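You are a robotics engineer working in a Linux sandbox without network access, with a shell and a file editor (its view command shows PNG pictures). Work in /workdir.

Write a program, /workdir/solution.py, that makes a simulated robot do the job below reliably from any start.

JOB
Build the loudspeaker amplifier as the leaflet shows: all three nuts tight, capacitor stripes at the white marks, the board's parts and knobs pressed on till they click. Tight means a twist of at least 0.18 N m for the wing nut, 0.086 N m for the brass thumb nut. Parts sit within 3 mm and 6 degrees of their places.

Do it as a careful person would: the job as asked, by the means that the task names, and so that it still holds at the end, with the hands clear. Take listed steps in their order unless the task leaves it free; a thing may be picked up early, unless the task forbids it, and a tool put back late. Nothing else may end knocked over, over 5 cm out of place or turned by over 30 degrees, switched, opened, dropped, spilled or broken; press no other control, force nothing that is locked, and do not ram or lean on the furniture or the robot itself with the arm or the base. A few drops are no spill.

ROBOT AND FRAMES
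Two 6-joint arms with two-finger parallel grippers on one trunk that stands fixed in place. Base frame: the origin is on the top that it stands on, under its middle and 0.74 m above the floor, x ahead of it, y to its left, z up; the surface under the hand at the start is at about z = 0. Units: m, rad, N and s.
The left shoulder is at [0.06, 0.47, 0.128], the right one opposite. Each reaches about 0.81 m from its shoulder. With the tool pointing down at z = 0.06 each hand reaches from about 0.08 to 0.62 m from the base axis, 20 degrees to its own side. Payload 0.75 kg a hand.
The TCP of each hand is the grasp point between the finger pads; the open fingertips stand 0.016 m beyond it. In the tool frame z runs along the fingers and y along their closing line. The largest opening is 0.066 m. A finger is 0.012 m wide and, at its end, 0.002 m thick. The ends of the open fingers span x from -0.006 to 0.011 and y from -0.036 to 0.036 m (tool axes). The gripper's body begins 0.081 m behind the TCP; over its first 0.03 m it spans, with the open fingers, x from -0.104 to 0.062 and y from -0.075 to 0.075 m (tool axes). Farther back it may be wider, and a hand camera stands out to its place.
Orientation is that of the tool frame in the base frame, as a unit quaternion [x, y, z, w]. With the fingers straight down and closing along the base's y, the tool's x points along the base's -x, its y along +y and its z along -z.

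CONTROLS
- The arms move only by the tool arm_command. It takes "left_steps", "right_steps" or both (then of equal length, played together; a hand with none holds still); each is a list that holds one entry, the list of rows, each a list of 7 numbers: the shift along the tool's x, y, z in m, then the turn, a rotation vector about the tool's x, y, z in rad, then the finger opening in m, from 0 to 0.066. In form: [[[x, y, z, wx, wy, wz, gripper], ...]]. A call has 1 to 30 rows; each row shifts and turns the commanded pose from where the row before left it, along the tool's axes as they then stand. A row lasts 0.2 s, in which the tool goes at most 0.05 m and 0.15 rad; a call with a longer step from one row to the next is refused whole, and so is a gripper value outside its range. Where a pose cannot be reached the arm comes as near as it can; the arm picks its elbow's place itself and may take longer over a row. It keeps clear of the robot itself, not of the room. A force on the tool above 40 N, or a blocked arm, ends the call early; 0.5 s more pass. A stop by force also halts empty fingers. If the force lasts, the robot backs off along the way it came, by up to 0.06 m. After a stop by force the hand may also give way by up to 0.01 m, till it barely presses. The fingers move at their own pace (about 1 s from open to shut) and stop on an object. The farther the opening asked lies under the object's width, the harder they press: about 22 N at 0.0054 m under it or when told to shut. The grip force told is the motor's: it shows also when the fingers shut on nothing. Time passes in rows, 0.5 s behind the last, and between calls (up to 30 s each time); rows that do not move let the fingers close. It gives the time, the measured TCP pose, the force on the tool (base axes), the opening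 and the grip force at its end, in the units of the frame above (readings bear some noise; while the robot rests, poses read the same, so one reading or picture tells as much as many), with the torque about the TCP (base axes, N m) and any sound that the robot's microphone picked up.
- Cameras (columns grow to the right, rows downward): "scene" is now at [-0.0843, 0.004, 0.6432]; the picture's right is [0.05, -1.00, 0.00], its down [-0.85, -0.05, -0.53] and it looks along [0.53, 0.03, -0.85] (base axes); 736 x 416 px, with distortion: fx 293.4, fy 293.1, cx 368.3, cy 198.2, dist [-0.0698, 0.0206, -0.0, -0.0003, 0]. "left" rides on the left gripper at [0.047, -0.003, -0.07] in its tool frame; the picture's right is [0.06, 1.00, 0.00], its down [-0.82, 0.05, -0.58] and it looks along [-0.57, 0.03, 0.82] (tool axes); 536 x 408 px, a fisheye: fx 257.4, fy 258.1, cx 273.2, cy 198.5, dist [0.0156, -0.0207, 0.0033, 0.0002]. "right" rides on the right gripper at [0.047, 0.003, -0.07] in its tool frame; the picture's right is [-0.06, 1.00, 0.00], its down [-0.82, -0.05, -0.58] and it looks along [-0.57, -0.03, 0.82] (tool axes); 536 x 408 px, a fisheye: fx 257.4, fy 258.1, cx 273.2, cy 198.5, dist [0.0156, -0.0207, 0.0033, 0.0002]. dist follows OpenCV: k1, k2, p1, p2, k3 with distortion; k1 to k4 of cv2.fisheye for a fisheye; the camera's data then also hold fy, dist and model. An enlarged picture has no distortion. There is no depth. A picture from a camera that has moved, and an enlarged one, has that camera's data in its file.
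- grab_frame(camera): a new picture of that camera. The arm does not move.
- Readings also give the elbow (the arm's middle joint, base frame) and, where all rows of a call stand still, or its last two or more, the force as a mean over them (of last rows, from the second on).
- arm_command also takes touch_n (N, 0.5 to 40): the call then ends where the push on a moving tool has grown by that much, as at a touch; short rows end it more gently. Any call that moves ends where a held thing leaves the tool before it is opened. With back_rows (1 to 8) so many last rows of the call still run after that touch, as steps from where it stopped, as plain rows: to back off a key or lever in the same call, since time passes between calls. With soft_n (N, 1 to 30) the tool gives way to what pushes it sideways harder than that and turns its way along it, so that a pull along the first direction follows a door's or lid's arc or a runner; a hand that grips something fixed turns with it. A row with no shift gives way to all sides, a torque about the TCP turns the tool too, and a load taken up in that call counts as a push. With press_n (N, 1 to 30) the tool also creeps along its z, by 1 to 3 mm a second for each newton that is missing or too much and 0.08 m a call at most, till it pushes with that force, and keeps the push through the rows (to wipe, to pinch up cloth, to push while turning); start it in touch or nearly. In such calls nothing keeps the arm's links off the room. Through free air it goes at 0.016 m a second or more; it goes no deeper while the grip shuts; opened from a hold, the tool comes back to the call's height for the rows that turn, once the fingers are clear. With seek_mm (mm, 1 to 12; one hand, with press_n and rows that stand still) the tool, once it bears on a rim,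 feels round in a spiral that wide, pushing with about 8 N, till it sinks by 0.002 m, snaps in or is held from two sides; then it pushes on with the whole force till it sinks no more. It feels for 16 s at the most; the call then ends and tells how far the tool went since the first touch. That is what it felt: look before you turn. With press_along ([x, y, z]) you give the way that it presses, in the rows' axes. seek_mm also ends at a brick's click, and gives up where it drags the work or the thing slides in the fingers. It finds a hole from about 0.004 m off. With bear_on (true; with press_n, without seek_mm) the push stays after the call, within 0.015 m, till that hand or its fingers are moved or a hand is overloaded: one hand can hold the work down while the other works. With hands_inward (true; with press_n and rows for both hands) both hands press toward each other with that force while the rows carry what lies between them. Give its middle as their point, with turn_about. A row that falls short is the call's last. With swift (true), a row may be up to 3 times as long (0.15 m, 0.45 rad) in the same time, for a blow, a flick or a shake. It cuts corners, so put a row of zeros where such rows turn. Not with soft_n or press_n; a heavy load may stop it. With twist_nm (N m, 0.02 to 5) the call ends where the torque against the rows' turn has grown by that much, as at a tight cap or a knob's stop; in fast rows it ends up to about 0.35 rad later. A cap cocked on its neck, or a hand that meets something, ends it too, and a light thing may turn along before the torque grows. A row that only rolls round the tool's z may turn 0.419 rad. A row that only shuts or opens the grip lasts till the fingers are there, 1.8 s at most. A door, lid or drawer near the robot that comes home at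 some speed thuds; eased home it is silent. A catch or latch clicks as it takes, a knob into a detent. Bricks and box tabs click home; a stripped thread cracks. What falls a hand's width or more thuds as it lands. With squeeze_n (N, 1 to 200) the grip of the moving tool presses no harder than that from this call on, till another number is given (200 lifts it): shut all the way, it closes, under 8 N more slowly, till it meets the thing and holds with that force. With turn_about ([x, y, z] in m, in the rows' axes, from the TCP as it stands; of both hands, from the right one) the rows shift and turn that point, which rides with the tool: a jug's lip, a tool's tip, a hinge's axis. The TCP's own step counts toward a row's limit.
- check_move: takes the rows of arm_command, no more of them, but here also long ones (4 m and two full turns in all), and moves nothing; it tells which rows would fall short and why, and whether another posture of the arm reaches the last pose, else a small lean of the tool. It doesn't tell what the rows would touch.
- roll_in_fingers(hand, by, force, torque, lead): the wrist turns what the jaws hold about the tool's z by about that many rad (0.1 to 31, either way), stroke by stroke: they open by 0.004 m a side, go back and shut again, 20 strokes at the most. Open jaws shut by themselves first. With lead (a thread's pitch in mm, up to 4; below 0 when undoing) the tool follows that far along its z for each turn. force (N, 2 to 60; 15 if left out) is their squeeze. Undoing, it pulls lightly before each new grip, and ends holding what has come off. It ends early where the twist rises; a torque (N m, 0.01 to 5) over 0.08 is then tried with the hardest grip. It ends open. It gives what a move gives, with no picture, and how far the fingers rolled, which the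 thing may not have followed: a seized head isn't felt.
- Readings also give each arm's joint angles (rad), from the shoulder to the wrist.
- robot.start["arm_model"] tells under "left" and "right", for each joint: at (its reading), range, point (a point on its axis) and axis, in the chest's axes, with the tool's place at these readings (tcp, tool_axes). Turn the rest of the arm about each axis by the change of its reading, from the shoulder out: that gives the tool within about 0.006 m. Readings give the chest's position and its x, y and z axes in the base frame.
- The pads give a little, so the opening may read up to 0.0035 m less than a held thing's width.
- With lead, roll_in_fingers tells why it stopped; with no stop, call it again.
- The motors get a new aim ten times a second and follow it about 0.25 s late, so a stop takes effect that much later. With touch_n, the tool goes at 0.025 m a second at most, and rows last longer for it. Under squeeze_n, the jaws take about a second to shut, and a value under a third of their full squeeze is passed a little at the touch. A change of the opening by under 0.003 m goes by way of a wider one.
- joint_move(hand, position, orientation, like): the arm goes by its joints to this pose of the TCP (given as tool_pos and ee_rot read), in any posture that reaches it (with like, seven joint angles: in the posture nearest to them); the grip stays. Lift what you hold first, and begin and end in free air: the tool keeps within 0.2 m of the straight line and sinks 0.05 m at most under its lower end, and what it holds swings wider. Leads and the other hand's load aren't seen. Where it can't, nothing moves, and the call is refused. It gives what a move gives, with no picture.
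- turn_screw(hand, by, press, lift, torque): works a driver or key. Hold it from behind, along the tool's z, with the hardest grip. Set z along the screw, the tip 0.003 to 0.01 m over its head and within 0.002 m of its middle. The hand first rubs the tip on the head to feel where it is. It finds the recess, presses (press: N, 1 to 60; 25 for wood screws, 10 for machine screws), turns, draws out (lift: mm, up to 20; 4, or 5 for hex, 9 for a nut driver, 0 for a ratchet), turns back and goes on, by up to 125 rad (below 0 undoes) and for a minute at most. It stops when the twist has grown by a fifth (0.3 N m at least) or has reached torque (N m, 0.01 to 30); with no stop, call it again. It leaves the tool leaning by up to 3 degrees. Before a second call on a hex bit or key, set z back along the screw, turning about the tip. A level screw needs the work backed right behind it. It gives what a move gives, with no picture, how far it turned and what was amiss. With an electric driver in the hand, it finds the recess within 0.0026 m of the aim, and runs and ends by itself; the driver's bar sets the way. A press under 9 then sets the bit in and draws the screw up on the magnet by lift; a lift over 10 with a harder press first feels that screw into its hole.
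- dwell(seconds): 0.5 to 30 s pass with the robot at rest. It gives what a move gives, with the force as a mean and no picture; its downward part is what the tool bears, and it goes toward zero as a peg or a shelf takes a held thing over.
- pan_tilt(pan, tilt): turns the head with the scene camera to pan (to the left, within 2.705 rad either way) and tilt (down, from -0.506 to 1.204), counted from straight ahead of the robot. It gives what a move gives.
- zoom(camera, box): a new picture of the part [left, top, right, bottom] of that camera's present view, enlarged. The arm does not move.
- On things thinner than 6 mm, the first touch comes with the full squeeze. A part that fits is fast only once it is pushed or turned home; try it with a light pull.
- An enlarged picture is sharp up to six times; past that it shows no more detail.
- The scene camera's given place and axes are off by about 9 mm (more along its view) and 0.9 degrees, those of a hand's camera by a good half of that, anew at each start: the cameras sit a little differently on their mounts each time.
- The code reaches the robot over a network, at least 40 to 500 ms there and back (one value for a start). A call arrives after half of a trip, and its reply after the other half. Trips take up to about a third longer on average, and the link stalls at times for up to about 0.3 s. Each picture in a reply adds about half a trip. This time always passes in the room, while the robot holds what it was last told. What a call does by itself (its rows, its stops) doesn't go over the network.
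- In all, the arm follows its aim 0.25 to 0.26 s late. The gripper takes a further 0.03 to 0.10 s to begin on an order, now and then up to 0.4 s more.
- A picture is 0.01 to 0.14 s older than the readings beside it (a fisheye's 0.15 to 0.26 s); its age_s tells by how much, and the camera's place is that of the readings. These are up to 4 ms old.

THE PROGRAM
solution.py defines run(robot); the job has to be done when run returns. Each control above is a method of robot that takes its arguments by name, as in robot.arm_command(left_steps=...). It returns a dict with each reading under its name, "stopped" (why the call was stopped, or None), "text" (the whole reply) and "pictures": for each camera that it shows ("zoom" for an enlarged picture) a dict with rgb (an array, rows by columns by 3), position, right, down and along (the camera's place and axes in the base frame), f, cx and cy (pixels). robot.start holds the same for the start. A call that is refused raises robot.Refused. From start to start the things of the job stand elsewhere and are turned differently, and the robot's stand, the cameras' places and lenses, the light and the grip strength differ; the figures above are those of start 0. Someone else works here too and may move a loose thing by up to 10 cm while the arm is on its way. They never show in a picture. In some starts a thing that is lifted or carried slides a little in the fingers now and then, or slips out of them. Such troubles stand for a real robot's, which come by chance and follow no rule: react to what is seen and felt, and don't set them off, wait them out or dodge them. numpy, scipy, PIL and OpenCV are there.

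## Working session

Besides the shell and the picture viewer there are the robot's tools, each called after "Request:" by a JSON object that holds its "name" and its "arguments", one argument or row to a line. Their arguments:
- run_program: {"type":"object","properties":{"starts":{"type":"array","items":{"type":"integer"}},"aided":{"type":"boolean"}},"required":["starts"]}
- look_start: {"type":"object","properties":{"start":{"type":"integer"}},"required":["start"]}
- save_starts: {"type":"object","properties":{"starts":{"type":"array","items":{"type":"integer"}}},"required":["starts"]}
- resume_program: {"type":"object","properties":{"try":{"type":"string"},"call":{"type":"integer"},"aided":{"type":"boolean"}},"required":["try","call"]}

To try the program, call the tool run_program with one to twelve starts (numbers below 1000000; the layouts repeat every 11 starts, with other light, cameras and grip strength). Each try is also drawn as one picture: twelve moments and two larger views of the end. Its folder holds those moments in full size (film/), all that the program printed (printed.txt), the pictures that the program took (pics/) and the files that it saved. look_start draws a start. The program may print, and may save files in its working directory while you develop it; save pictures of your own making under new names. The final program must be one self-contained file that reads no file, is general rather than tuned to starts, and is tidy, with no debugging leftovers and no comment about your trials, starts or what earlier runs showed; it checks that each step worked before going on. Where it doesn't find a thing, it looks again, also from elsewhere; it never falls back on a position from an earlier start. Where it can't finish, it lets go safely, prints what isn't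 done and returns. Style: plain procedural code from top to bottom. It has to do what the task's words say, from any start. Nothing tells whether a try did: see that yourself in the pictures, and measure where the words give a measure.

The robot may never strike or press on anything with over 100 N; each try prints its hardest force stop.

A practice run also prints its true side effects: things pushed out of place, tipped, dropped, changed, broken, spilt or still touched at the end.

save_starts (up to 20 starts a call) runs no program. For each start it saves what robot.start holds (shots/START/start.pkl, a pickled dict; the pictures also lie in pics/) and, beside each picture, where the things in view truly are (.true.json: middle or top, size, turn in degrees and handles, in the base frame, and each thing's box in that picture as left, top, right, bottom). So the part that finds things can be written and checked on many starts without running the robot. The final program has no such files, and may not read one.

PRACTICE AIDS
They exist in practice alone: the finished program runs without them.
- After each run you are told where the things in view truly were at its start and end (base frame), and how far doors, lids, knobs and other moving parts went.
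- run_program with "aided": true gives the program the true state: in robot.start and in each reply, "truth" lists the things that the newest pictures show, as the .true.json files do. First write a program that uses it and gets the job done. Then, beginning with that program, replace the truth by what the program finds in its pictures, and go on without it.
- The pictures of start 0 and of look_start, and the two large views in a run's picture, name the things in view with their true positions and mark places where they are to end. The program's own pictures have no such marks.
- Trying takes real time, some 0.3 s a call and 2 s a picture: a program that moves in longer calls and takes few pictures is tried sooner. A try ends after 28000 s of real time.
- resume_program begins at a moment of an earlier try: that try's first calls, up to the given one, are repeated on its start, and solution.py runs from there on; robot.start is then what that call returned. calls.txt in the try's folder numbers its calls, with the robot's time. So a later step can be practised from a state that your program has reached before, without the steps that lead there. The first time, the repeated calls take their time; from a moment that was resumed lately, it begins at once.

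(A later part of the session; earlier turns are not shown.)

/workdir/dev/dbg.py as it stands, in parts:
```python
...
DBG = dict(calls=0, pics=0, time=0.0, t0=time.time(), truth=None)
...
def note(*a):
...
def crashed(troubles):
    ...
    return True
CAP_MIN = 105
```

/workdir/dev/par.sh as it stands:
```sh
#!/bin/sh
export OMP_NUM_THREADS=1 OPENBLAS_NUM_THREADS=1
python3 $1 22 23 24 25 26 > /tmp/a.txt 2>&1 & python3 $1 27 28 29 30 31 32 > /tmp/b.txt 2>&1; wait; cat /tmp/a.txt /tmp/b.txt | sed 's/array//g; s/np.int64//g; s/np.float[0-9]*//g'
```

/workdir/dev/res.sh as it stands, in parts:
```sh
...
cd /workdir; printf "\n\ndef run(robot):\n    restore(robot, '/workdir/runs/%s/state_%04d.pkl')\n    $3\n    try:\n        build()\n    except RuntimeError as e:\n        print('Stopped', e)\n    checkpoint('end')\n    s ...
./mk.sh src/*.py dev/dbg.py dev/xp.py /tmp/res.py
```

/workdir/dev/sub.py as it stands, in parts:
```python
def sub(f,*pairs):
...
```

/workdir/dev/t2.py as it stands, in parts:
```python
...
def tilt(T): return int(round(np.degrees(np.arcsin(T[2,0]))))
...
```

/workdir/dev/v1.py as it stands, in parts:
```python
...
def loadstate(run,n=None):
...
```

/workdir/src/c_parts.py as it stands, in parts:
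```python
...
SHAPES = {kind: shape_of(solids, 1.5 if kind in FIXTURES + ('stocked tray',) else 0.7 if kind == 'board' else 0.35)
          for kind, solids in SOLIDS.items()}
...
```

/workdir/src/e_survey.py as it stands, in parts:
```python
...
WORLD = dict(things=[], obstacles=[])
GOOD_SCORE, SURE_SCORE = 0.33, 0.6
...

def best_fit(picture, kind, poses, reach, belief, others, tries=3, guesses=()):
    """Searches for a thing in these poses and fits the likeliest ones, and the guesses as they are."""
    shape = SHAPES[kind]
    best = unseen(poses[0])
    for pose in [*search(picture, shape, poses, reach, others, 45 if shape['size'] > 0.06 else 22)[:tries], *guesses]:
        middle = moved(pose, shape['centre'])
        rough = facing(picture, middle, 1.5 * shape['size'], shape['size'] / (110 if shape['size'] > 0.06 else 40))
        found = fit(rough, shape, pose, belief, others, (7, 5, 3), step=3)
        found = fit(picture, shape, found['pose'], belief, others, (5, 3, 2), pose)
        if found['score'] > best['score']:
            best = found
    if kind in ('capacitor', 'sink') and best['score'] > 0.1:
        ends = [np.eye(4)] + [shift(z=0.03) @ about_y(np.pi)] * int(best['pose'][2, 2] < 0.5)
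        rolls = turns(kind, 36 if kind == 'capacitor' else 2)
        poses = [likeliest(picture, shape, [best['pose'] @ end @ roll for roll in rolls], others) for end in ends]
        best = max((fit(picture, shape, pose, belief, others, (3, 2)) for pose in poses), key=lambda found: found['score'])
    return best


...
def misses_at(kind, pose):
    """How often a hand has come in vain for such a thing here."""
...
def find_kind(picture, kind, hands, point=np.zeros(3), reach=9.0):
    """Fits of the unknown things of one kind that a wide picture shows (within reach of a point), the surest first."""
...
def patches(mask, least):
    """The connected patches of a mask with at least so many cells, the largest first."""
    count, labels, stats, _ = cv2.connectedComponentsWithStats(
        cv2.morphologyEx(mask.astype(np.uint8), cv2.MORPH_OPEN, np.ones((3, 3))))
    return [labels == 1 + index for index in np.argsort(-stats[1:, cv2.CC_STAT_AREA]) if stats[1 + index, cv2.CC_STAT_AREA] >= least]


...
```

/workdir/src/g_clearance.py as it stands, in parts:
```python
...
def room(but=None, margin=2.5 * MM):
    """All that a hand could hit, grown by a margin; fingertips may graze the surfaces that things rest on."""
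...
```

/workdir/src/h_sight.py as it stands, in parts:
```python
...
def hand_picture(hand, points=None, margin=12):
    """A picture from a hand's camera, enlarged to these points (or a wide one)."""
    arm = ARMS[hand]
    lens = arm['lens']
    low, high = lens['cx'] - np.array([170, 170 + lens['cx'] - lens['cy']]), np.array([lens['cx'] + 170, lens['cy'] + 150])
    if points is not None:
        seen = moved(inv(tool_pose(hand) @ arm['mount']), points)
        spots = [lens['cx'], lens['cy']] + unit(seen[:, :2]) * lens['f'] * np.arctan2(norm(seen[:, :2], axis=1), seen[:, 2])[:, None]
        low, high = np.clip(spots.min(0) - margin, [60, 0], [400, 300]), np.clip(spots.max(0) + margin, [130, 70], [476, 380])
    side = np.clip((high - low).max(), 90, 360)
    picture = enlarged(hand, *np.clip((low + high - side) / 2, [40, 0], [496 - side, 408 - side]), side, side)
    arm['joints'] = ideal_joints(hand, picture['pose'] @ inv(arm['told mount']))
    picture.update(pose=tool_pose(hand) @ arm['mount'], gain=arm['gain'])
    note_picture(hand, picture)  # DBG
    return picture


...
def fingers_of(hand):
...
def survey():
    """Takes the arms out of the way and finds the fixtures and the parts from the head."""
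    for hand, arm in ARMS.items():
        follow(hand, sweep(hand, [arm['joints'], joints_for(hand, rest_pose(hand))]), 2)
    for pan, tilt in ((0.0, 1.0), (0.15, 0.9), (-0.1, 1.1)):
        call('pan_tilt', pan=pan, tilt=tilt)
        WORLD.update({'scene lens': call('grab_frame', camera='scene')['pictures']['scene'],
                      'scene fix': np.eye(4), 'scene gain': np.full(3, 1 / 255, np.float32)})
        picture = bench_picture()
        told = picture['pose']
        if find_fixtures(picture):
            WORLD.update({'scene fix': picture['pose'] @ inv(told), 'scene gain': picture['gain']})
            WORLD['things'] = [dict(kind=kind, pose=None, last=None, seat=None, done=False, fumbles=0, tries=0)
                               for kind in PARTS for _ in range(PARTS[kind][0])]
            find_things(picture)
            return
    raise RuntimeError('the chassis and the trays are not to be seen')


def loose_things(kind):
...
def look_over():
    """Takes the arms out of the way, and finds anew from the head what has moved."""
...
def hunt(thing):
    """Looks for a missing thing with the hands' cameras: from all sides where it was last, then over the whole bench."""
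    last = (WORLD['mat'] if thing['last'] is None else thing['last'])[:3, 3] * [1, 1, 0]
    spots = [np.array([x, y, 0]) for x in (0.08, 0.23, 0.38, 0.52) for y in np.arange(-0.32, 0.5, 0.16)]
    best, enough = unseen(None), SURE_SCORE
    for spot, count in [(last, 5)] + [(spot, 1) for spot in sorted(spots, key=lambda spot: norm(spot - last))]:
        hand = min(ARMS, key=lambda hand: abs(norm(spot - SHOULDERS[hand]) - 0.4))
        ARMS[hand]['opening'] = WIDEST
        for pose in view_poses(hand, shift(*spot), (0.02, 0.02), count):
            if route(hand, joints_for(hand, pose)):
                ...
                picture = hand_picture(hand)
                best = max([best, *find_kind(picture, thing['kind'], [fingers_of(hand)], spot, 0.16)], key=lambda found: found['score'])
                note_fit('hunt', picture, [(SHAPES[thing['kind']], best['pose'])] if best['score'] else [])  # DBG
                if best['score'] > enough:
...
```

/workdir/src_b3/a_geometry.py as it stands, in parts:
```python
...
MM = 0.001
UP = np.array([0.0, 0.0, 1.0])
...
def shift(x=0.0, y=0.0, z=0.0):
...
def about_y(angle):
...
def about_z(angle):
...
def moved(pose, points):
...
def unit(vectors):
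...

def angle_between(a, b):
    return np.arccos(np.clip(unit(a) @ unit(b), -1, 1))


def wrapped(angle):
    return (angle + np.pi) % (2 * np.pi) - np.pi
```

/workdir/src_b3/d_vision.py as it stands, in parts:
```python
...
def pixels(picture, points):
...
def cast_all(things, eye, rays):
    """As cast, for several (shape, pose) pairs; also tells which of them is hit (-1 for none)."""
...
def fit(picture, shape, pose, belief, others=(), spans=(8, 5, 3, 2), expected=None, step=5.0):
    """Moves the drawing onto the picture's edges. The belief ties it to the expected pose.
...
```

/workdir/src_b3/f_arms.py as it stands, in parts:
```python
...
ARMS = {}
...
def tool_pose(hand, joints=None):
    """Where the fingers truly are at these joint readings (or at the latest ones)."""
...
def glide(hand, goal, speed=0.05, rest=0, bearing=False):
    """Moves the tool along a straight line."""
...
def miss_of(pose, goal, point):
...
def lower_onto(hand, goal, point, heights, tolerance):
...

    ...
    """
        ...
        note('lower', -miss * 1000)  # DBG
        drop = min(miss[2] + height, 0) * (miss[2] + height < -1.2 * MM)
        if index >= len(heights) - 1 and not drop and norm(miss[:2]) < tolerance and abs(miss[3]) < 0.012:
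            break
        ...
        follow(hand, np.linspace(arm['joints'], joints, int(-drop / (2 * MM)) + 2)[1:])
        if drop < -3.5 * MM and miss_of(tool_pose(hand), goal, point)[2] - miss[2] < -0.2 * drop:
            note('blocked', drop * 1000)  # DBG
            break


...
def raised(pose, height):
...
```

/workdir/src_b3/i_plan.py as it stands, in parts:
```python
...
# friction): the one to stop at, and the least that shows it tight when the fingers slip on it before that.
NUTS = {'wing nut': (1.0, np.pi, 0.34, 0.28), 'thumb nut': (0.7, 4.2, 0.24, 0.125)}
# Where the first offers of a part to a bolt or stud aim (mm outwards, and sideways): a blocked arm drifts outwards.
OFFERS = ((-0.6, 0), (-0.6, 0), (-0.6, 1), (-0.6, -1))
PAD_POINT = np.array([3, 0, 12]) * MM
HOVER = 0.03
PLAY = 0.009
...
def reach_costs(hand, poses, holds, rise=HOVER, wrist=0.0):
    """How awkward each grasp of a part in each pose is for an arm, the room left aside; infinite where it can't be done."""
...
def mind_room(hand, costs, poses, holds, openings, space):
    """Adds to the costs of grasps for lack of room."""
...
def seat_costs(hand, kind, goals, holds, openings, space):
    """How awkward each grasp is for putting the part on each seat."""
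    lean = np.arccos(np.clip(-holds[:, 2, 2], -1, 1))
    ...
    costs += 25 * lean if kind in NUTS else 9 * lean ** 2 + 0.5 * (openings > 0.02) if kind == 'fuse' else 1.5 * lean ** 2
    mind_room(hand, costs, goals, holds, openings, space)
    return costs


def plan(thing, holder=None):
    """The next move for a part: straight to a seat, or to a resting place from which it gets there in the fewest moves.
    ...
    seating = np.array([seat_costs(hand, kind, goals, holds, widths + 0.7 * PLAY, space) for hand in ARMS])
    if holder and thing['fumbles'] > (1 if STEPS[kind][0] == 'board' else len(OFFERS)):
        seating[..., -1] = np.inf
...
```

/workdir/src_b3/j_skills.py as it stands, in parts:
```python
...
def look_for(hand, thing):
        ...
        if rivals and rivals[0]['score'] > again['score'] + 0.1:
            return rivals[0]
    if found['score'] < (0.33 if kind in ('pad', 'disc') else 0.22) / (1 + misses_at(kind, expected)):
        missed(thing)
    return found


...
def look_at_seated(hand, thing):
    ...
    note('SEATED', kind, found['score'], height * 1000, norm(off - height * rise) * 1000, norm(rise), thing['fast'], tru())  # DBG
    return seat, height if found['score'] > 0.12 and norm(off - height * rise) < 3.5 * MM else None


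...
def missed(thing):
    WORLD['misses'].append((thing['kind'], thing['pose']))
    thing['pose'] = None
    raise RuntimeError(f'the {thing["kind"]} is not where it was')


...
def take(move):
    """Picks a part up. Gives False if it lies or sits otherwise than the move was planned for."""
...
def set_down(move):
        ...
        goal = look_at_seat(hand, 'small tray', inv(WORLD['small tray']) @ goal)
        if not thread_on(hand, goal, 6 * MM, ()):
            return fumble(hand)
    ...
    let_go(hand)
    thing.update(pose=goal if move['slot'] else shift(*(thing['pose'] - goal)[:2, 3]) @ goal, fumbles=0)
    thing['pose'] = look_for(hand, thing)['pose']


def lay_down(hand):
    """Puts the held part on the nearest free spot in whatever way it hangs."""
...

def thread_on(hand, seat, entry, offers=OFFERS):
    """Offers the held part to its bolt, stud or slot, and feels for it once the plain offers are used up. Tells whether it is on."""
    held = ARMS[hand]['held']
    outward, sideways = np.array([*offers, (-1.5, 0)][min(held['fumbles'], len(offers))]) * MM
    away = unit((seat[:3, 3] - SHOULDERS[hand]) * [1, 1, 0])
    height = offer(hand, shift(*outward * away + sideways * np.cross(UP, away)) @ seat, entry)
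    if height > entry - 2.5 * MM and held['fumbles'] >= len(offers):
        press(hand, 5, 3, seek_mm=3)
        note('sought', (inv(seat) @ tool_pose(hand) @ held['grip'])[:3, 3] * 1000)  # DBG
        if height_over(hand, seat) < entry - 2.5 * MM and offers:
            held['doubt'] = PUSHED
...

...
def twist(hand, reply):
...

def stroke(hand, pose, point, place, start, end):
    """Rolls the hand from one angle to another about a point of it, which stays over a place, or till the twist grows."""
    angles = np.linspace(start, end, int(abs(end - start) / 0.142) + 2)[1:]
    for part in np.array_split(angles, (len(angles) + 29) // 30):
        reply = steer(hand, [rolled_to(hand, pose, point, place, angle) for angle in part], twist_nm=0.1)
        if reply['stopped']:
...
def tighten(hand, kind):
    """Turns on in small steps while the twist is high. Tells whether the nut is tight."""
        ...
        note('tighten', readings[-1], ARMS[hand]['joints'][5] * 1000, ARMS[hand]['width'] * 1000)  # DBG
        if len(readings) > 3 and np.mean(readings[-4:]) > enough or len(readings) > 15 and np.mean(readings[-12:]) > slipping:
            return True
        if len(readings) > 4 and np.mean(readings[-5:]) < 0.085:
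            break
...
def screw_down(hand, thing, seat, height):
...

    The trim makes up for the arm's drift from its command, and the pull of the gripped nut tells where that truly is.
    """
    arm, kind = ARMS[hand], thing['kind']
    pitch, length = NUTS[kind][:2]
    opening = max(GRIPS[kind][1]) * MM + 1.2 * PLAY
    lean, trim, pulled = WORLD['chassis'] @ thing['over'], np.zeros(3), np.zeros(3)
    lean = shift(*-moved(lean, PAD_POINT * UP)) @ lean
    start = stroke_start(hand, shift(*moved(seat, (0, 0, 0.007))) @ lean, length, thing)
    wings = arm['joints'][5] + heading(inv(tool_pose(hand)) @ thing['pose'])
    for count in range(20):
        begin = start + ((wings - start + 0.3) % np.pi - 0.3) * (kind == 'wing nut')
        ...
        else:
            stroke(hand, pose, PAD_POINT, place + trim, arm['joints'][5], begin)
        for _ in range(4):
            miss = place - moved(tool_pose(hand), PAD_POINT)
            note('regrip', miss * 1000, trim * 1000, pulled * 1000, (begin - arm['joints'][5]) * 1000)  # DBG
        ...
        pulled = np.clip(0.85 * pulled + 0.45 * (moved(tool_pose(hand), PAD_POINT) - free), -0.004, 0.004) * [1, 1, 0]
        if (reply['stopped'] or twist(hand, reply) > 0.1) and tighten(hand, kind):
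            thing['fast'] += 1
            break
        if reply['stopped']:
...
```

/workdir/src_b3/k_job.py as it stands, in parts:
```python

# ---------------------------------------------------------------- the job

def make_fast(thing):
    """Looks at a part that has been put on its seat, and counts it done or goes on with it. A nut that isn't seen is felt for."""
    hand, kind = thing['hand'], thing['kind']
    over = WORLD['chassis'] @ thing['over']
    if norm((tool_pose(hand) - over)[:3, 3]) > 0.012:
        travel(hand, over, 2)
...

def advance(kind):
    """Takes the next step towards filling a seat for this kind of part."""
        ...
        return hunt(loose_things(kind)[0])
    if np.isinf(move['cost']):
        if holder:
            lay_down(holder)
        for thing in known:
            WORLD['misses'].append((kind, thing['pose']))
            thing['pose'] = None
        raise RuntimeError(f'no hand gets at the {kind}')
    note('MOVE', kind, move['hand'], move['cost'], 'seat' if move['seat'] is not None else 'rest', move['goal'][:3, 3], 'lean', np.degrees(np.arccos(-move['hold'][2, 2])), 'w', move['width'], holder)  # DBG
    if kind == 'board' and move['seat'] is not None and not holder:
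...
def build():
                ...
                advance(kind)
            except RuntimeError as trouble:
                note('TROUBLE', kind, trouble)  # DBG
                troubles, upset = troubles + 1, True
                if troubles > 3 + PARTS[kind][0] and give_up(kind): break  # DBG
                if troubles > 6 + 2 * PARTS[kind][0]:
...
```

```bash
cd /workdir; cat > /tmp/e.py <<'EOF'
exec(open('dev/sub.py').read())
sub('src/e_survey.py',
"def best_fit(picture,",
'''def pins_show(picture, pose, others):
    """How clearly the heat sink's pins stand out from the next gap between its fins; below 0 where they are missing."""
    pins = np.array([(x + dx, 0, z) for x in (-12.7, 12.7) for dx in (-0.6, 0, 0.6) for z in (-1.5, -3, -4.5, -5.2)]) * MM
    points, eye = moved(pose, np.vstack([pins, pins * [0.61, 1, 1]])), picture['pose'][:3, 3]
    colours = cv2.remap(picture['rgb'], pixels(picture, points).reshape(2, -1, 2).astype(np.float32), None, cv2.INTER_LINEAR).astype(float)
    seen = cast_all([(SHAPES['sink'], pose), *others], eye, unit(points - eye))[0] > norm(points - eye, axis=1) - 4 * MM
    contrast = norm(colours[0] - colours[1], axis=1) / (20 + 0.25 * colours.max((0, 2)))
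    return (seen.reshape(2, -1).all(0) * (np.minimum(contrast, 1) - 0.4)).mean()


def best_fit(picture,''',
"""        best = max((fit(picture, shape, pose, belief, others, (3, 2)) for pose in poses), key=lambda found: found['score'])
""","""        best = max((fit(picture, shape, pose, belief, others, (3, 2)) for pose in poses),
                   key=lambda found: found['score'] + (0.25 * pins_show(picture, found['pose'], others) if kind == 'sink' else 0))
""")
sub('src/i_plan.py',
"    mind_room(hand, costs, goals, holds, openings, space)\n",
"    costs += 6 * (openings > 0.03) * (kind == 'wing nut')\n    mind_room(hand, costs, goals, holds, openings, space)\n",
'''    """How awkward each grasp is for putting the part on each seat."""''','''    """How awkward each grasp is for putting the part on each seat; held by its tips, the wing nut tends to tilt."""''')
open('src/i_plan.py','a').write('''

def plan_rescue(thing):
    """A move that only gets a part out of a tight place or an odd pose: any grasp across its middle, brushing its neighbours."""
    shape, pose = SHAPES[thing['kind']], thing['pose']
    tools = np.array([shift(*moved(pose, shape['centre']) + rise * UP) @ about_z(turn) @ about_y(np.pi + lean) @ shift(*-PAD_POINT)
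                      for turn in np.radians(np.arange(0, 360, 10)) for lean in (-0.8, -0.4, 0, 0.4) for rise in (0, 0.004)])
    holds, widths = inv(pose) @ tools, np.ptp(moved(pose, shape['point']) @ tools[:, :3, 1].T, axis=0).round(3)
    costs = np.array([reach_costs(hand, pose[None], holds) for hand in ARMS]) + np.where(widths < 0.061, 100 * widths, np.inf)
    for hand, cost in zip(ARMS, costs):
        mind_room(hand, cost, pose[None], holds, widths + PLAY, room(thing, -MM))
    costs += WORLD['dice'].uniform(0, 0.2 * thing['tries'], costs.shape)
    arm, _, hold = np.unravel_index(costs.argmin(), costs.shape)
    return dict(thing=thing, hand=list(ARMS)[arm], cost=float(costs.min()), width=widths[hold], start=pose, hold=holds[hold])
''')
sub('src/k_job.py',
"""    if np.isinf(move['cost']):
        if holder:
            lay_down(holder)
        for thing in known:
            WORLD['misses'].append((kind, thing['pose']))
            thing['pose'] = None
        raise RuntimeError(f'no hand gets at the {kind}')
""","""    if np.isinf(move['cost']):
        return rescue(holder, known)
""",
"def advance(kind):",
'''def rescue(holder, things):
    """Brings a part for which there is no plan into the open."""
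    if not holder:
        move = min((plan_rescue(thing) for thing in things), key=lambda move: move['cost'])
        note('RESCUE', move['hand'], move['cost'], move['width'])  # DBG
        if np.isinf(move['cost']):
            missed(move['thing'])
        take(move)
        holder = move['hand']
    if ARMS[holder]['held']:
        lay_down(holder)
        look_over()


def advance(kind):''')
sub('src/j_skills.py',
"""    thing['pose'] = None
    raise RuntimeError(f'the {thing["kind"]} is not where it was')""",
"""    thing.update(pose=None, last=thing['pose'] if thing['last'] is None else thing['last'], tries=thing['tries'] + 3)
    raise RuntimeError(f'the {thing["kind"]} is not where it was')""",
"""            return rivals[0]
""","""            return rivals[0]
        if again['score'] > SURE_SCORE and not misses_at(kind, expected):
            return again
""",
"found['score'] > 0.12 and norm(off","found['score'] > (0.12 if thing['felt'] else 0.3) and norm(off",
'''def stroke(hand, pose, point, place, start, end):
    """Rolls the hand from one angle to another about a point of it, which stays over a place, or till the twist grows."""''',
'''def stroke(hand, pose, point, place, start, end, torque=0.1):
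    """Rolls the hand from one angle to another about a point of it, which stays over a place, or till the twist grows so much."""''',
"twist_nm=0.1)","twist_nm=torque)",
"""        else:
            stroke(hand, pose, PAD_POINT, place + trim, arm['joints'][5], begin)
""","""        elif stroke(hand, pose, PAD_POINT, place + trim, arm['joints'][5], begin, 0.3)['stopped']:
            break
""",
"""        if (reply['stopped'] or twist(hand, reply) > 0.1) and tighten(hand, kind):
            thing['fast'] += 1
""","""        proofs = proofs + 1 if (reply['stopped'] or twist(hand, reply) > 0.1) and tighten(hand, kind) else 0
        if proofs > (kind == 'thumb nut'):
            thing['fast'] += 1
""",
"    lean, trim, pulled = WORLD['chassis'] @ thing['over'], np.zeros(3), np.zeros(3)\n","    lean, trim, pulled, proofs = WORLD['chassis'] @ thing['over'], np.zeros(3), np.zeros(3), 0\n",
"for count in range(20):","for count in range(24):",
"""    The trim makes up for the arm's drift from its command, and the pull of the gripped nut tells where that truly is.
""","""    The trim makes up for the arm's drift from its command, and the pull of the gripped nut tells where that truly is.
    A thumb nut's twist is little more than the wrist's friction, so it has to prove tight in two grips running.
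""")
sub('src/i_plan.py',"0.24, 0.125)","0.24, 0.13)")
sub('src/h_sight.py',
"                best = max([best, *find_kind(picture, thing['kind'], [fingers_of(hand)], spot, 0.16)], key=lambda found: found['score'])\n",
"""                close = [found for found in find_kind(picture, thing['kind'], [fingers_of(hand)], spot, 0.16)
                         if norm((found['pose'] - picture['pose'])[:3, 3]) < 0.35]
                best = max([best, *close], key=lambda found: found['score'])
""")
sub('src/f_arms.py',
"    arm = ARMS[hand]\n    glide(hand, raised(goal, heights[0]), 0.025)","    arm, stuck = ARMS[hand], 0\n    glide(hand, raised(goal, heights[0]), 0.025)",
"        drop = min(miss[2] + height, 0) * (miss[2] + height < -1.2 * MM)\n","        drop = max(miss[2] + height, -4 * MM if stuck else -1) * (miss[2] + height < -1.2 * MM)\n",
"""        if drop < -3.5 * MM and miss_of(tool_pose(hand), goal, point)[2] - miss[2] < -0.2 * drop:
            note('blocked', drop * 1000)  # DBG
""","""        stuck = stuck + 1 if drop < -3.5 * MM and miss_of(tool_pose(hand), goal, point)[2] - miss[2] < -0.2 * drop else 0
        if stuck: note('blocked', stuck, drop * 1000)  # DBG
        if stuck > 1:
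""")
EOF
python3 /tmp/e.py; grep -n "wing" runs/024_start154/notes.txt | grep -E "MOVE" | cut -c1-170; W=150 dev/n.sh 024_start154 190 330 "regrip|tighten|fixture|lower|route|sink|turn|find" | head -70
```

```text
197:[190 p81 301s 10m] MOVE wing nut right 0.00337 seat [ 0.27 -0.02  0.04] lean 0 w 0.013 None
220:[210 p85 335s 11m] MOVE wing nut right 0.215 seat [ 0.27 -0.02  0.04] lean 0.492 w 0.013 right
234:[220 p87 346s 12m] MOVE wing nut right 1.51 rest [0.16 0.05 0.  ] lean 9.44 w 0.013 right
240:[222 p88 352s 12m] MOVE wing nut right 2.22 rest [0.16 0.05 0.  ] lean 22.7 w 0.013 right
249:[232 p90 367s 12m] MOVE wing nut right 0.00219 seat [ 0.27 -0.02  0.04] lean 0 w 0.013 None
271:[251 p94 396s 13m] MOVE wing nut right 0.117 seat [ 0.27 -0.02  0.04] lean 0.267 w 0.013 right
277:[253 p95 397s 13m] MOVE wing nut right 1.54 rest [0.16 0.05 0.  ] lean 17.7 w 0.013 right
287:[263 p97 413s 14m] MOVE wing nut right 0.00169 seat [ 0.27 -0.02  0.04] lean 0 w 0.013 None
310:[283 p101 443s 14m] MOVE wing nut right 0.0207 seat [ 0.27 -0.02  0.04] lean 0.0473 w 0.013 right
316:[285 p102 444s 14m] MOVE wing nut right 1.61 rest [0.15 0.11 0.  ] lean 31.7 w 0.013 right
326:[295 p104 461s 15m] MOVE wing nut left 0.00441 seat [ 0.27 -0.02  0.04] lean 0 w 0.013 None
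190 look disc 0.766 0.97 [0.12 -0.61 -0.22 -13.45 -19.78 -23.28]
190 SEATED disc 0.766 0.971 0.306 0.364 0 [('clamp disc', [0.285, -0.002, 0.043], [0.041, 0.044], -106.0, 0)]
190 MOVE wing nut right 0.00337 seat [0.27 -0.02 0.04] lean 0 w 0.013 None
193 look wing nut 0.549 1 [0.2 -0.59 2.04 22.2 4. -5.76]
198 shut 12.9 13 [0.08 -0.21 -1.48 -0.16 5.71 -0.87]
200 in hand wing nut still 0.305 [1.06 0.02 0.01] CHOSEN
200 in hand wing nut slid 0.276 [0.38 1.19 -1.42] 
202 in hand wing nut still 0.358 [-0.19 -0. 0.24] CHOSEN
202 in hand wing nut slid 0.359 [0. -0.34 1.12] 
203 seat chassis 0.855 0.855 279 [-0.06 0.4 -0.23 -0.2 -0.08 -0.31]
207 offered [-0.11 0.23 14.32 -1.22 -5.29 -1.42]
208 sunk [0.56 -1.4 11.52]
208 FUMBLE
210 MOVE wing nut right 0.215 seat [0.27 -0.02 0.04] lean 0.492 w 0.013 right
212 in hand wing nut still 0.318 [-0.37 -0. 0.49] CHOSEN
212 in hand wing nut slid 0.33 [-0.83 0.71 2.18] 
212 in hand wing nut tipped 0.45 [0.99 -1.14 166.05] CHOSEN
213 seat chassis 0.852 0.852 288 [0.22 0.1 -0.26 -0.26 -0.15 -0.17]
217 offered [-0.2 -0.13 13.92 -3.01 -3.42 -2.31]
218 sunk [0.29 -0.8 11.23]
218 FUMBLE
220 MOVE wing nut right 1.51 rest [0.16 0.05 0. ] lean 9.44 w 0.013 right
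222 in hand wing nut still 0.308 [-0.2 -0. 0.19] CHOSEN
222 in hand wing nut slid 0.305 [-0.07 -0.25 0.69] 
222 in hand wing nut tipped 0.426 [1.19 -1.64 231.17] CHOSEN
222 MOVE wing nut right 2.22 rest [0.16 0.05 0. ] lean 22.7 w 0.013 right
224 in hand wing nut still 0.457 [0.03 -0. -0.41] CHOSEN
224 in hand wing nut slid 0.445 [0.01 0.03 -1.19] 
232 look wing nut 0.404 1 [0.19 2.13 1.9 69.73 -14.71 -5.62]
232 MOVE wing nut right 0.00219 seat [0.27 -0.02 0.04] lean 0 w 0.013 None
234 look wing nut 0.401 1 [0.16 -0.21 1.27 -12.76 -9.93 -2.25]
239 shut 12.6 13 [-0.86 0.26 -0.67 2.57 5.5 -6.16]
241 in hand wing nut still 0.303 [0.85 0.02 -0.29] CHOSEN
241 in hand wing nut slid 0.321 [0.12 1.64 -0.42] 
243 in hand wing nut still 0.301 [0.04 0. -0.06] CHOSEN
243 in hand wing nut slid 0.306 [-0. 0.13 -0.03] 
244 seat chassis 0.856 0.856 280 [-0.35 -0.3 -0.32 0.05 -0.01 -0.12]
248 offered [-0.2 -0.06 13.85 0.61 -0.16 -2.89]
249 sunk [0.52 -0.44 11.81]
249 FUMBLE
251 MOVE wing nut right 0.117 seat [0.27 -0.02 0.04] lean 0.267 w 0.013 right
253 in hand wing nut still 0.274 [-0.19 -0.01 0.31] CHOSEN
253 in hand wing nut slid 0.285 [0.37 -0.98 0.67] 
253 in hand wing nut tipped 0.486 [1.47 -0.87 310.17] CHOSEN
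253 MOVE wing nut right 1.54 rest [0.16 0.05 0. ] lean 17.7 w 0.013 right
255 in hand wing nut still 0.426 [-0.02 -0.01 -0.14] CHOSEN
255 in hand wing nut slid 0.428 [-0. -0.04 -0.11] 
255 in hand wing nut slid 0.427 [0.01 -0.06 0.14] 
263 look wing nut 0.401 1 [0.68 1.8 1.58 57.2 -9.14 -0.93]
263 MOVE wing nut right 0.00169 seat [0.27 -0.02 0.04] lean 0 w 0.013 None
265 look wing nut 0.387 1 [-0.11 -0.44 1.04 -12.6 -12. 4.35]
271 shut 12.5 13 [-0.84 -0.23 0.19 -2.45 3.03 7.69]
273 in hand wing nut still 0.311 [0.72 0.01 -0.53] CHOSEN
273 in hand wing nut slid 0.305 [0.29 1.07 -0.96] 
275 in hand wing nut still 0.327 [0.04 -0. -0.28] CHOSEN
275 in hand wing nut slid 0.327 [0.01 0.05 -0.56] 
276 seat chassis 0.878 0.878 276 [0.34 0.13 -0.32 0.03 -0.21 0.07]
280 offered [-0. 0.6 13.54 -0.68 -5.66 0.54]
281 sunk [0.29 -0.38 8.77]
281 FUMBLE
283 MOVE wing nut right 0.0207 seat [0.27 -0.02 0.04] lean 0.0473 w 0.013 right
285 in hand wing nut still 0.153 [0.75 0.02 0.03] CHOSEN
285 in hand wing nut slid 0.134 [0.13 1.48 0.53] 
285 in hand wing nut tipped 0.366 [3.03 -1.89 553.68] CHOSEN
285 MOVE wing nut right 1.61 rest [0.15 0.11 0. ] lean 31.7 w 0.013 right
287 in hand wing nut still 0.391 [0.09 0.01 0.67] CHOSEN
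287 in hand wing nut slid 0.392 [0.05 0.09 0.49] 
287 in hand wing nut slid 0.397 [-0.01 0.2 -0.21] 
295 look wing nut 0.351 1 [0.45 1.39 2.16 58.07 -29.45 -98.76]
295 MOVE wing nut left 0.00441 seat [0.27 -0.02 0.04] lean 0 w 0.013 None
```

```bash
cd /workdir; cat > dev/w5.py <<'EOF'
import glob,re,sys,numpy as np,collections
S=collections.defaultdict(list)
for d in sorted(glob.glob('runs/%s_start*'%sys.argv[1])):
    cur=None
    for l in open(d+'/notes.txt'):
        t=l.split('] ',1)[1].strip()
        if t.startswith('shut '): cur=dict(x=0,n=0,run=d[-3:],sc=0,kind=None,w=float(t.split()[2]))
        m=re.match(r'in hand (.*) (still|slid|tipped) (\S+) \[(.*)\] ?(CHOSEN)?',t)
        if m and cur:
            if m[2]=='still' and m[5]: cur['x']+=float(m[4].split()[0]);cur['sc']=float(m[3]);cur['kind']=m[1]
            elif m[5]: cur=None
        if t.startswith('MOVE'): hand=t.split()[-1];cur=None if hand=='None' else cur
        if t.startswith('sunk') and cur and cur['kind']: cur['sunk']=1;S[cur['kind']].append(cur);last=cur;cur=None;last['f']=0;age=0
        elif t.startswith('FUMBLE') and 'last' in dir() and last: last['f']=1;last=None
        elif t.startswith(('CHECKPOINT')): last=None
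for k,v in S.items():
    x=np.array([c['x'] for c in v]);f=np.array([c['f'] for c in v])
    print('%-12s n %d x %.2f sd %.2f score %.2f | fumbles %d:'%(k,len(v),x.mean(),x.std(),np.mean([c['sc'] for c in v]),f.sum()),[(c['run'],round(c['x'],1)) for c in v if c['f']][:12])
EOF
python3 dev/w5.py '02[24]'
```

```text
pad          n 17 x -0.27 sd 0.44 score 0.77 | fumbles 0: []
transformer  n 22 x -0.05 sd 0.37 score 0.55 | fumbles 1: [('142', -0.2)]
disc         n 20 x -0.41 sd 0.73 score 0.44 | fumbles 0: []
wing nut     n 25 x -0.31 sd 0.84 score 0.33 | fumbles 4: [('126', -0.8), ('154', 0.9), ('154', 0.9), ('154', 0.8)]
spacer       n 82 x -0.47 sd 0.70 score 0.33 | fumbles 8: [('136', 1.1), ('136', -1.3), ('137', -1.1), ('139', -0.5), ('140', -1.7), ('141', -1.8), ('154', 0.8), ('154', -0.6)]
board        n 20 x -0.19 sd 0.42 score 0.48 | fumbles 0: []
thumb nut    n 51 x -0.73 sd 0.61 score 0.32 | fumbles 20: [('126', -0.7), ('128', -0.6), ('128', -1.0), ('131', -1.0), ('131', -1.0), ('131', -2.2), ('131', -0.5), ('131', -2.1), ('131', -2.0), ('131', -1.9), ('131', -1.2), ('136', -0.8)]
capacitor    n 34 x -0.20 sd 0.77 score 0.52 | fumbles 2: [('126', 1.6), ('141', 0.1)]
sink         n 20 x -0.68 sd 0.48 score 0.33 | fumbles 5: [('135', -0.4), ('135', -0.8), ('135', -0.9), ('135', -0.7), ('135', -0.6)]
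card         n 18 x -0.42 sd 0.80 score 0.37 | fumbles 0: []
fuse         n 39 x -0.70 sd 0.76 score 0.52 | fumbles 5: [('125', 0.4), ('136', 0.2), ('140', -1.0), ('142', -1.5), ('145', 0.3)]
red knob     n 18 x -0.68 sd 0.76 score 0.38 | fumbles 0: []
black knob   n 34 x -0.59 sd 0.75 score 0.46 | fumbles 0: []
```

```bash
cd /workdir; cat > /tmp/e.py <<'EOF'
exec(open('dev/sub.py').read())
sub('src/i_plan.py',
"""# Where the first offers of a part to a bolt or stud aim (mm outwards, and sideways): a blocked arm drifts outwards.
OFFERS = ((-0.6, 0), (-0.6, 0), (-0.6, 1), (-0.6, -1))
""","""# Where the offers of a part to a bolt or stud aim in turn (mm outwards, and sideways): a blocked arm drifts outwards.
OFFERS = ((-0.6, 0), (-0.6, 0), (-0.6, 1), (-0.6, -1), (-1.6, 0), (0.5, 0))
# After so many fumbles in one grip, the hand feels for the guide.
PATIENCE = 4
""","else len(OFFERS)):","else PATIENCE):")
sub('src/j_skills.py',
"def thread_on(hand, seat, entry, offers=OFFERS):","def thread_on(hand, seat, entry, patience=PATIENCE):",
"and feels for it once the plain offers are used up.","and feels for it after so many fumbles.",
"""    outward, sideways = np.array([*offers, (-1.5, 0)][min(held['fumbles'], len(offers))]) * MM
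""","""    feel = held['fumbles'] >= patience
    outward, sideways = np.array((-1.5, 0) if feel else OFFERS[held['offers'] % len(OFFERS)]) * MM
    held['offers'] += 1
""",
"and held['fumbles'] >= len(offers):","and feel:",
"entry - 2.5 * MM and offers:","entry - 2.5 * MM and patience:",
"thread_on(hand, goal, 6 * MM, ())","thread_on(hand, goal, 6 * MM, 0)",
"@ goal, fumbles=0)","@ goal, last=goal, fumbles=0)")
sub('src/h_sight.py',"fumbles=0, tries=0)","tries=0, offers=0, fumbles=0)")
sub('src/k_job.py',
"            except RuntimeError as trouble:\n                note(","            except TROUBLES as trouble:\n                if not isinstance(trouble, RuntimeError): crashed(0)  # DBG\n                note(",
"    except RuntimeError as trouble:\n        print('Stopped","    except TROUBLES as trouble:\n        if not isinstance(trouble, RuntimeError): crashed(0)  # DBG\n        print('Stopped",
"    except RuntimeError as trouble:\n        print('The hands","    except TROUBLES as trouble:\n        print('The hands",
"- the job\n\n","- the job\n\n# What ends a step early: a check that fails, or a picture or pose that nothing can be reckoned from.\nTROUBLES = (RuntimeError, ValueError, IndexError, cv2.error)\n\n\n")
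EOF
python3 /tmp/e.py; grep -E "no plan" runs/024_start141/notes.txt | head -3; cat > /tmp/v.py <<'EOF'
exec(open('dev/v1.py').read())
n=int([l for l in open('runs/024_start141/notes.txt') if 'no plan' in l][0].split()[0][1:])
loadstate('024_start141',n)
WORLD['obstacles']=[s for i,s in enumerate(WORLD['obstacles']) if i not in (5,6,7,8)]
for k in ('red knob','black knob'):
  for t in loose_things(k):
    if t['pose'] is None: continue
    t0=time.time();m=plan(t);t1=time.time();r=plan_rescue(t)
    print(k,t['pose'][:3,3],t['pose'][:3,2],m['cost'],'rescue',r['hand'],r['cost'],r['width'],(r['start']@r['hold'])[:3].round(3).tolist(),t1-t0,time.time()-t1)
EOF
python3 /tmp/v.py
```

```text
[1035 p267 1900s 76m] no plan red knob [ 0.34 -0.09  0.02] [0 0] [424 154] 16
[1055 p287 1900s 76m] no plan red knob [ 0.34 -0.09  0.02] [0 0] [424 154] 16
[1075 p307 1900s 77m] no plan red knob [ 0.34 -0.09  0.02] [0 0] [424 154] 16
red knob [ 0.335 -0.087  0.022] [ 0.665 -0.746 -0.038] inf rescue right 1.8058340142502487 0.017 [[-0.706, -0.643, 0.298, 0.339], [-0.592, 0.766, 0.25, -0.094], [-0.389, -0.0, -0.921, 0.038]] 0.4235870838165283 0.09567856788635254
black knob [ 0.34  -0.218  0.   ] [-0.004 -0.002  1.   ] 0.017832478508353233 rescue right 1.8000073914811763 0.018 [[-0.766, -0.643, 0.0, 0.342], [-0.643, 0.766, 0.0, -0.216], [-0.0, -0.0, -1.0, 0.02]] 0.13624238967895508 0.03419971466064453
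black knob [ 0.328 -0.112  0.014] [-0.008 -0.002  1.   ] 0.018305344507098198 rescue right 1.8000188342437466 0.018 [[-0.643, -0.766, 0.0, 0.33], [-0.766, 0.643, 0.0, -0.11], [-0.0, 0.0, -1.0, 0.034]] 0.13569355010986328 0.03687787055969238
```

```bash
cd /workdir; cat dev/s9.py dev/t2.py; dev/par.sh dev/s9.py | cut -c1-220
```

```text
exec(open('dev/fake.py').read())
for s,m,tr in scenes([int(a) for a in sys.argv[1:]]):
    WORLD.clear();WORLD.update(things=[],misses=[],dice=np.random.default_rng(0));ideal_arms();t0=time.time()
    ok=find_fixtures(m)
    WORLD['things'] = [dict(kind=kind, pose=None, last=None, seat=None, done=False, fumbles=0, tries=0) for kind in PARTS for _ in range(PARTS[kind][0])]
    NOTES.clear();find_things(m)
    print(s,ok,'%.0fs'%(time.time()-t0),[t['kind'] for t in WORLD['things'] if t['pose'] is None],' '.join('%s%s'%(n[1][:5],[x for x in sorted(n[3],reverse=True) if x>0.25]) for n in NOTES if n[0]=='find').replace('0.','.').replace(', ',','),flush=True)
    pickle.dump(dict(WORLD),open('dev/world_%d.pkl'%s,'wb'))
exec(open('dev/fake.py').read())
def tilt(T): return int(round(np.degrees(np.arcsin(T[2,0]))))
for s in layouts([int(a) for a in sys.argv[1:]] or range(22,33)):
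    o=[];t0=time.time();hops=0
    for kind in STEPS:
        while free_seats(kind):
            todo=[t for t in WORLD['things'] if t['kind']==kind and not t['done']]
            moves=[plan(t) for t in todo];i=int(np.argmin([m['cost'] for m in moves]));t=todo[i];m=moves[i];txt='%s(%.1f)'%(kind[:6],m['cost'])
            for k in range(5):
                if np.isinf(m['cost']): txt+=' FAIL %s'%(NOTES[-1][2:],);m=dict(seat=free_seats(kind)[0]);t['pose']=pose_of(STEPS[kind][0])@m['seat'];break
                hops+=1;txt+=' %s%d>%d'%(m['hand'][0].upper(),tilt(m['start']@m['hold']),tilt(m['goal']@m['hold']));t['pose']=m['goal']
                if m['seat'] is not None: break
                txt+='@%d,%d%s'%(*(m['goal'][:2,3]*100),'' if m['goal'][2,2]>0.5 else 'ly');m=plan(t)
            t['done']=True;t['seat']=m['seat'] if m.get('seat') is not None else free_seats(kind)[0];o+=[txt] if moves[i]['cost']>0.6 else []
    print(s,'%.0fs %d hops |'%(time.time()-t0,hops),' | '.join(o),flush=True)
22 True 26s [] board[.74] trans[.64] capac[.8,.67] card[.79] fuse[.75] thumb[.71,.61] red k[.88] pad[.87] sink[.71] black[.94,.94,.61,.33] disc[.73] space[.8,.72,.68,.66,.45,.37,.35,.31,.3,.26] wing [.74,.29,.28,.27,.26]
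23 True 31s [] board[.67] trans[.71] capac[.7,.68] card[.76] fuse[.77] thumb[.75,.72] red k[.74] pad[.8] sink[.54] black[.95,.83,.55,.3,.27] disc[.66] space[.77,.67,.61,.57,.28] wing [.8,.8,.27]
24 True 32s [] board[.64] trans[.74] capac[.76,.71] card[.72] fuse[.71] thumb[.73,.68] red k[.84] pad[.87] sink[.65] black[.92,.9,.34] disc[.77] space[.86,.7,.65,.62,.36,.29,.27,.27] wing [.69,.28,.27,.26]
25 True 22s [] board[.78] trans[.78] capac[.67,.62] card[.8] fuse[.68] thumb[.69,.65] red k[.9] pad[.85] sink[.6] black[.92,.9,.55,.38] disc[.67] space[.81,.75,.72,.68,.31,.26] wing [.58,.33,.29,.29]
26 True 27s [] board[.74] trans[.7] capac[.77,.67] card[.76] fuse[.8] thumb[.82,.76] red k[.89] pad[.86] sink[.44,.38] black[.93,.88,.33,.27,.26] disc[.8] space[.83,.81,.75,.67,.36,.28,.28] wing [.75,.75,.28,.26]
27 True 32s [] board[.45] trans[.7] capac[.71,.67] card[.76] fuse[.64] thumb[.78,.77] red k[.87] pad[.89] sink[.62,.28] black[.92,.9,.61,.37,.32] disc[.72] space[.71,.69,.68,.54,.37,.29] wing [.58,.34,.26,.26]
28 True 38s [] board[.7] trans[.76] capac[.7,.69] card[.75] fuse[.63] thumb[.81,.79] red k[.86] pad[.83] sink[.71] black[.93,.91,.56,.27] disc[.79] space[.8,.69,.62,.57,.3,.28,.27] wing [.54]
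29 True 31s [] board[.72] trans[.56] capac[.66,.5] card[.66] fuse[.77] thumb[.78,.74] red k[.83] pad[.83] sink[.58] black[.92,.92,.5,.3] disc[.67] space[.74,.67,.64,.6] wing [.55,.27,.26]
30 True 37s [] board[.7] trans[.74] capac[.69,.63] card[.77] fuse[.48] thumb[.79,.7] red k[.7] pad[.86] sink[.59] black[.94,.73,.6,.32] disc[.77] space[.67,.65,.62,.51,.41,.37,.3] wing [.73,.31,.31,.3,.3,.3,.3,.29,.29,.2
31 True 28s [] board[.68] trans[.76] capac[.61,.56] card[.79] fuse[.85] thumb[.73,.7] red k[.88] pad[.79] sink[.72] black[.9,.84,.52,.37,.35] disc[.58] space[.75,.67,.56,.54,.28] wing [.56,.3,.28,.26,.26]
32 True 30s [] board[.75] trans[.73] capac[.62,.6] card[.73] fuse[.73] thumb[.67,.64] red k[.85] pad[.82] sink[.63,.29] black[.91,.91,.53,.32] disc[.73] space[.79,.76,.71,.7,.29] wing [.54]
```

```bash
cd /workdir; cat > dev/strip.py <<'EOF'
"""Builds the final file from src/ and checks names."""
import glob,re,ast,builtins,symtable,sys
text=''.join(open(f).read() for f in sorted(glob.glob('src/*.py')))
text=''.join(l for l in text.splitlines(True) if '# DBG' not in l)
text=re.sub(r'\n{4,}','\n\n\n',text).rstrip('\n')+'\n'
out=sys.argv[1] if len(sys.argv)>1 else 'final.py'
open(out,'w').write(text)
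top=symtable.symtable(text,out,'exec');defined={s.get_name() for s in top.get_symbols() if s.is_assigned() or s.is_imported() or s.is_namespace()}
used=set()
def walk(t):
    for s in t.get_symbols():
        if s.is_referenced() and (s.is_global() or t is top): used.add(s.get_name())
    for c in t.get_children(): walk(c)
walk(top)
print('undefined',sorted(used-defined-set(dir(builtins))));print('unused',sorted(defined-used-{'run'}))
for f in ast.walk(ast.parse(text)):
    if isinstance(f,ast.FunctionDef):
        st={n.id for n in ast.walk(f) if isinstance(n,ast.Name) and isinstance(n.ctx,ast.Store)}|{a.arg for a in f.args.args}
        ld={n.id for n in ast.walk(f) if isinstance(n,ast.Name) and isinstance(n.ctx,ast.Load)}
        if st-ld-{'_'}: print('unused locals',f.name,st-ld-{'_'})
print(len(text.splitlines()),'lines; longest',max(map(len,text.splitlines())))
EOF
python3 dev/strip.py; dev/par.sh dev/t2.py | cut -c1-260; head -5 runs/024_start136/calls.txt | cut -c1-300; ls runs/024_start136 | grep -v state_
```

```text
undefined []
unused ['angle_between']
unused locals patches {'count'}
2277 lines; longest 160
22 17s 24 hops | spacer(2.7) R9>10@40,-25ly R-55>35 | thumb (6.4) R0>0@18,-5 L-10>-10 | capaci(3.4) R1>0@13,-14ly R40>-50@12,-6 L0>0 | sink(3.0) R-10>-10@49,-29ly R-55>35 | fuse(5.2) R-55>35
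23 5s 23 hops | wing n(1.5) R-1>0@30,0 L0>0 | thumb (1.8) L30>30@30,21 L0>0 | sink(1.3) R-50>40 | fuse(3.5) L-5>-5@30,18ly R40>-50@35,-23 R0>0
24 7s 23 hops | spacer(2.9) R10>10@38,-19ly R-55>35 | thumb (1.5) R0>0@31,0 L0>0 | sink(1.6) R-57>35 | fuse(3.5) R-2>0@32,-13ly R-45>45@35,-22 R0>0
25 4s 21 hops | wing n(1.5) R2>0@13,0 L0>0 | sink(2.1) R-44>45 | fuse(2.2) R33>-55@36,-22 R0>0
26 5s 23 hops | wing n(1.5) R-1>0@15,-1 L0>0 | spacer(0.7) R-31>-30 | spacer(1.4) R-41>-40 | thumb (1.5) R-2>0@30,-1 L0>0 | capaci(1.1) L35>35 | sink(2.5) R-46>45 | fuse(4.4) R0>0@44,-31ly R-50>40@36,-18 R-10>-10 | black (0.7) R-20>-20
27 7s 24 hops | wing n(1.8) R-15>-15@10,12 L0>0 | thumb (1.5) R0>0@28,1 L0>0 | capaci(0.8) R-10>-10 | sink(2.7) R-5>-5@37,-21ly R-55>35 | fuse(4.1) R-10>-10@37,-19ly R-45>45@35,-21 R10>10
28 6s 23 hops | spacer(1.3) R-51>40 | thumb (1.5) R0>0@19,-4 L0>0 | sink(2.6) R-10>-10@37,-24ly R-55>35 | fuse(3.6) L-15>-15@43,0ly R40>-50@35,-24 R0>0
29 11s 25 hops | wing n(1.5) R-10>-10@16,0 L0>0 | capaci(1.3) L-57>35 | capaci(3.4) R-4>-5@41,-6ly L-45>45@17,10 L0>0 | sink(2.5) R0>0@41,-22ly R-55>35 | fuse(3.6) R-4>-5@11,6ly R-45>45@38,-22 R0>0
30 16s 26 hops | wing n(1.5) R-1>0@13,-4 L0>0 | thumb (1.5) R3>0@31,-2 L0>0 | capaci(3.5) R-1>0@29,-15ly L-45>45@42,44 L0>0 | sink(1.1) R-52>35 | fuse(4.8) R-1>0@30,-14ly R-55>35@36,-23 R-15>-15 | red kn(0.6) R20>20 | black (2.6) R-1>0@34,-18ly L-55>35
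31 7s 23 hops | wing n(1.5) R0>0@15,-2 L0>0 | capaci(1.5) R0>0@16,4 L0>0 | sink(1.2) L-50>40 | fuse(4.8) L-5>-5@28,-2ly R45>-45@37,-12 R-20>-20
32 6s 23 hops | wing n(1.5) R1>0@31,0 L0>0 | thumb (1.6) L14>15@37,28 L0>0 | sink(2.6) R0>0@35,-22ly R-55>35 | fuse(2.0) R-45>45@36,-23 R0>0
1 3.2 s arm_command
2 6.8 s arm_command
3 8.0 s pan_tilt
4 8.1 s grab_frame
5 8.2 s zoom
calls.txt
film
film.png
fits
log.pkl
notes.txt
pics
printed.txt
solution.py
```

```bash
cd /workdir; cat > /tmp/e.py <<'EOF'
exec(open('dev/sub.py').read())
sub('src/a_geometry.py','''def angle_between(a, b):
    return np.arccos(np.clip(unit(a) @ unit(b), -1, 1))


''','')
sub('src/e_survey.py',"    count, labels, stats, _ = cv2.conn","    _, labels, stats, _ = cv2.conn")
sub('src/j_skills.py',"> slipping:\n            return True","> slipping:\n            print(f'The {kind} resists a twist of {np.mean(readings[-4:]):.2f} N m.')\n            return True")
sub('src/k_job.py',"                note('TROUBLE', kind, trouble)  # DBG\n","                note('TROUBLE', kind, trouble)  # DBG\n                print(f'Trouble with the {kind}: {trouble}')\n")
EOF
python3 /tmp/e.py; python3 dev/strip.py; rm -rf src_b4; cp -r src src_b4; ./mk.sh src/*.py dev/dbg.py dev/xp.py; sed -i 's/^CAP_MIN = 105/CAP_MIN = 115/' solution.py
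df -h . | tail -1; free -m | head -2
```

```text
undefined []
unused []
2275 lines; longest 160
/dev/vda        252G  7.9G   74G  10% /
               total        used        free      shared  buff/cache   available
Mem:            3987         402        3381          13         460        3584
```

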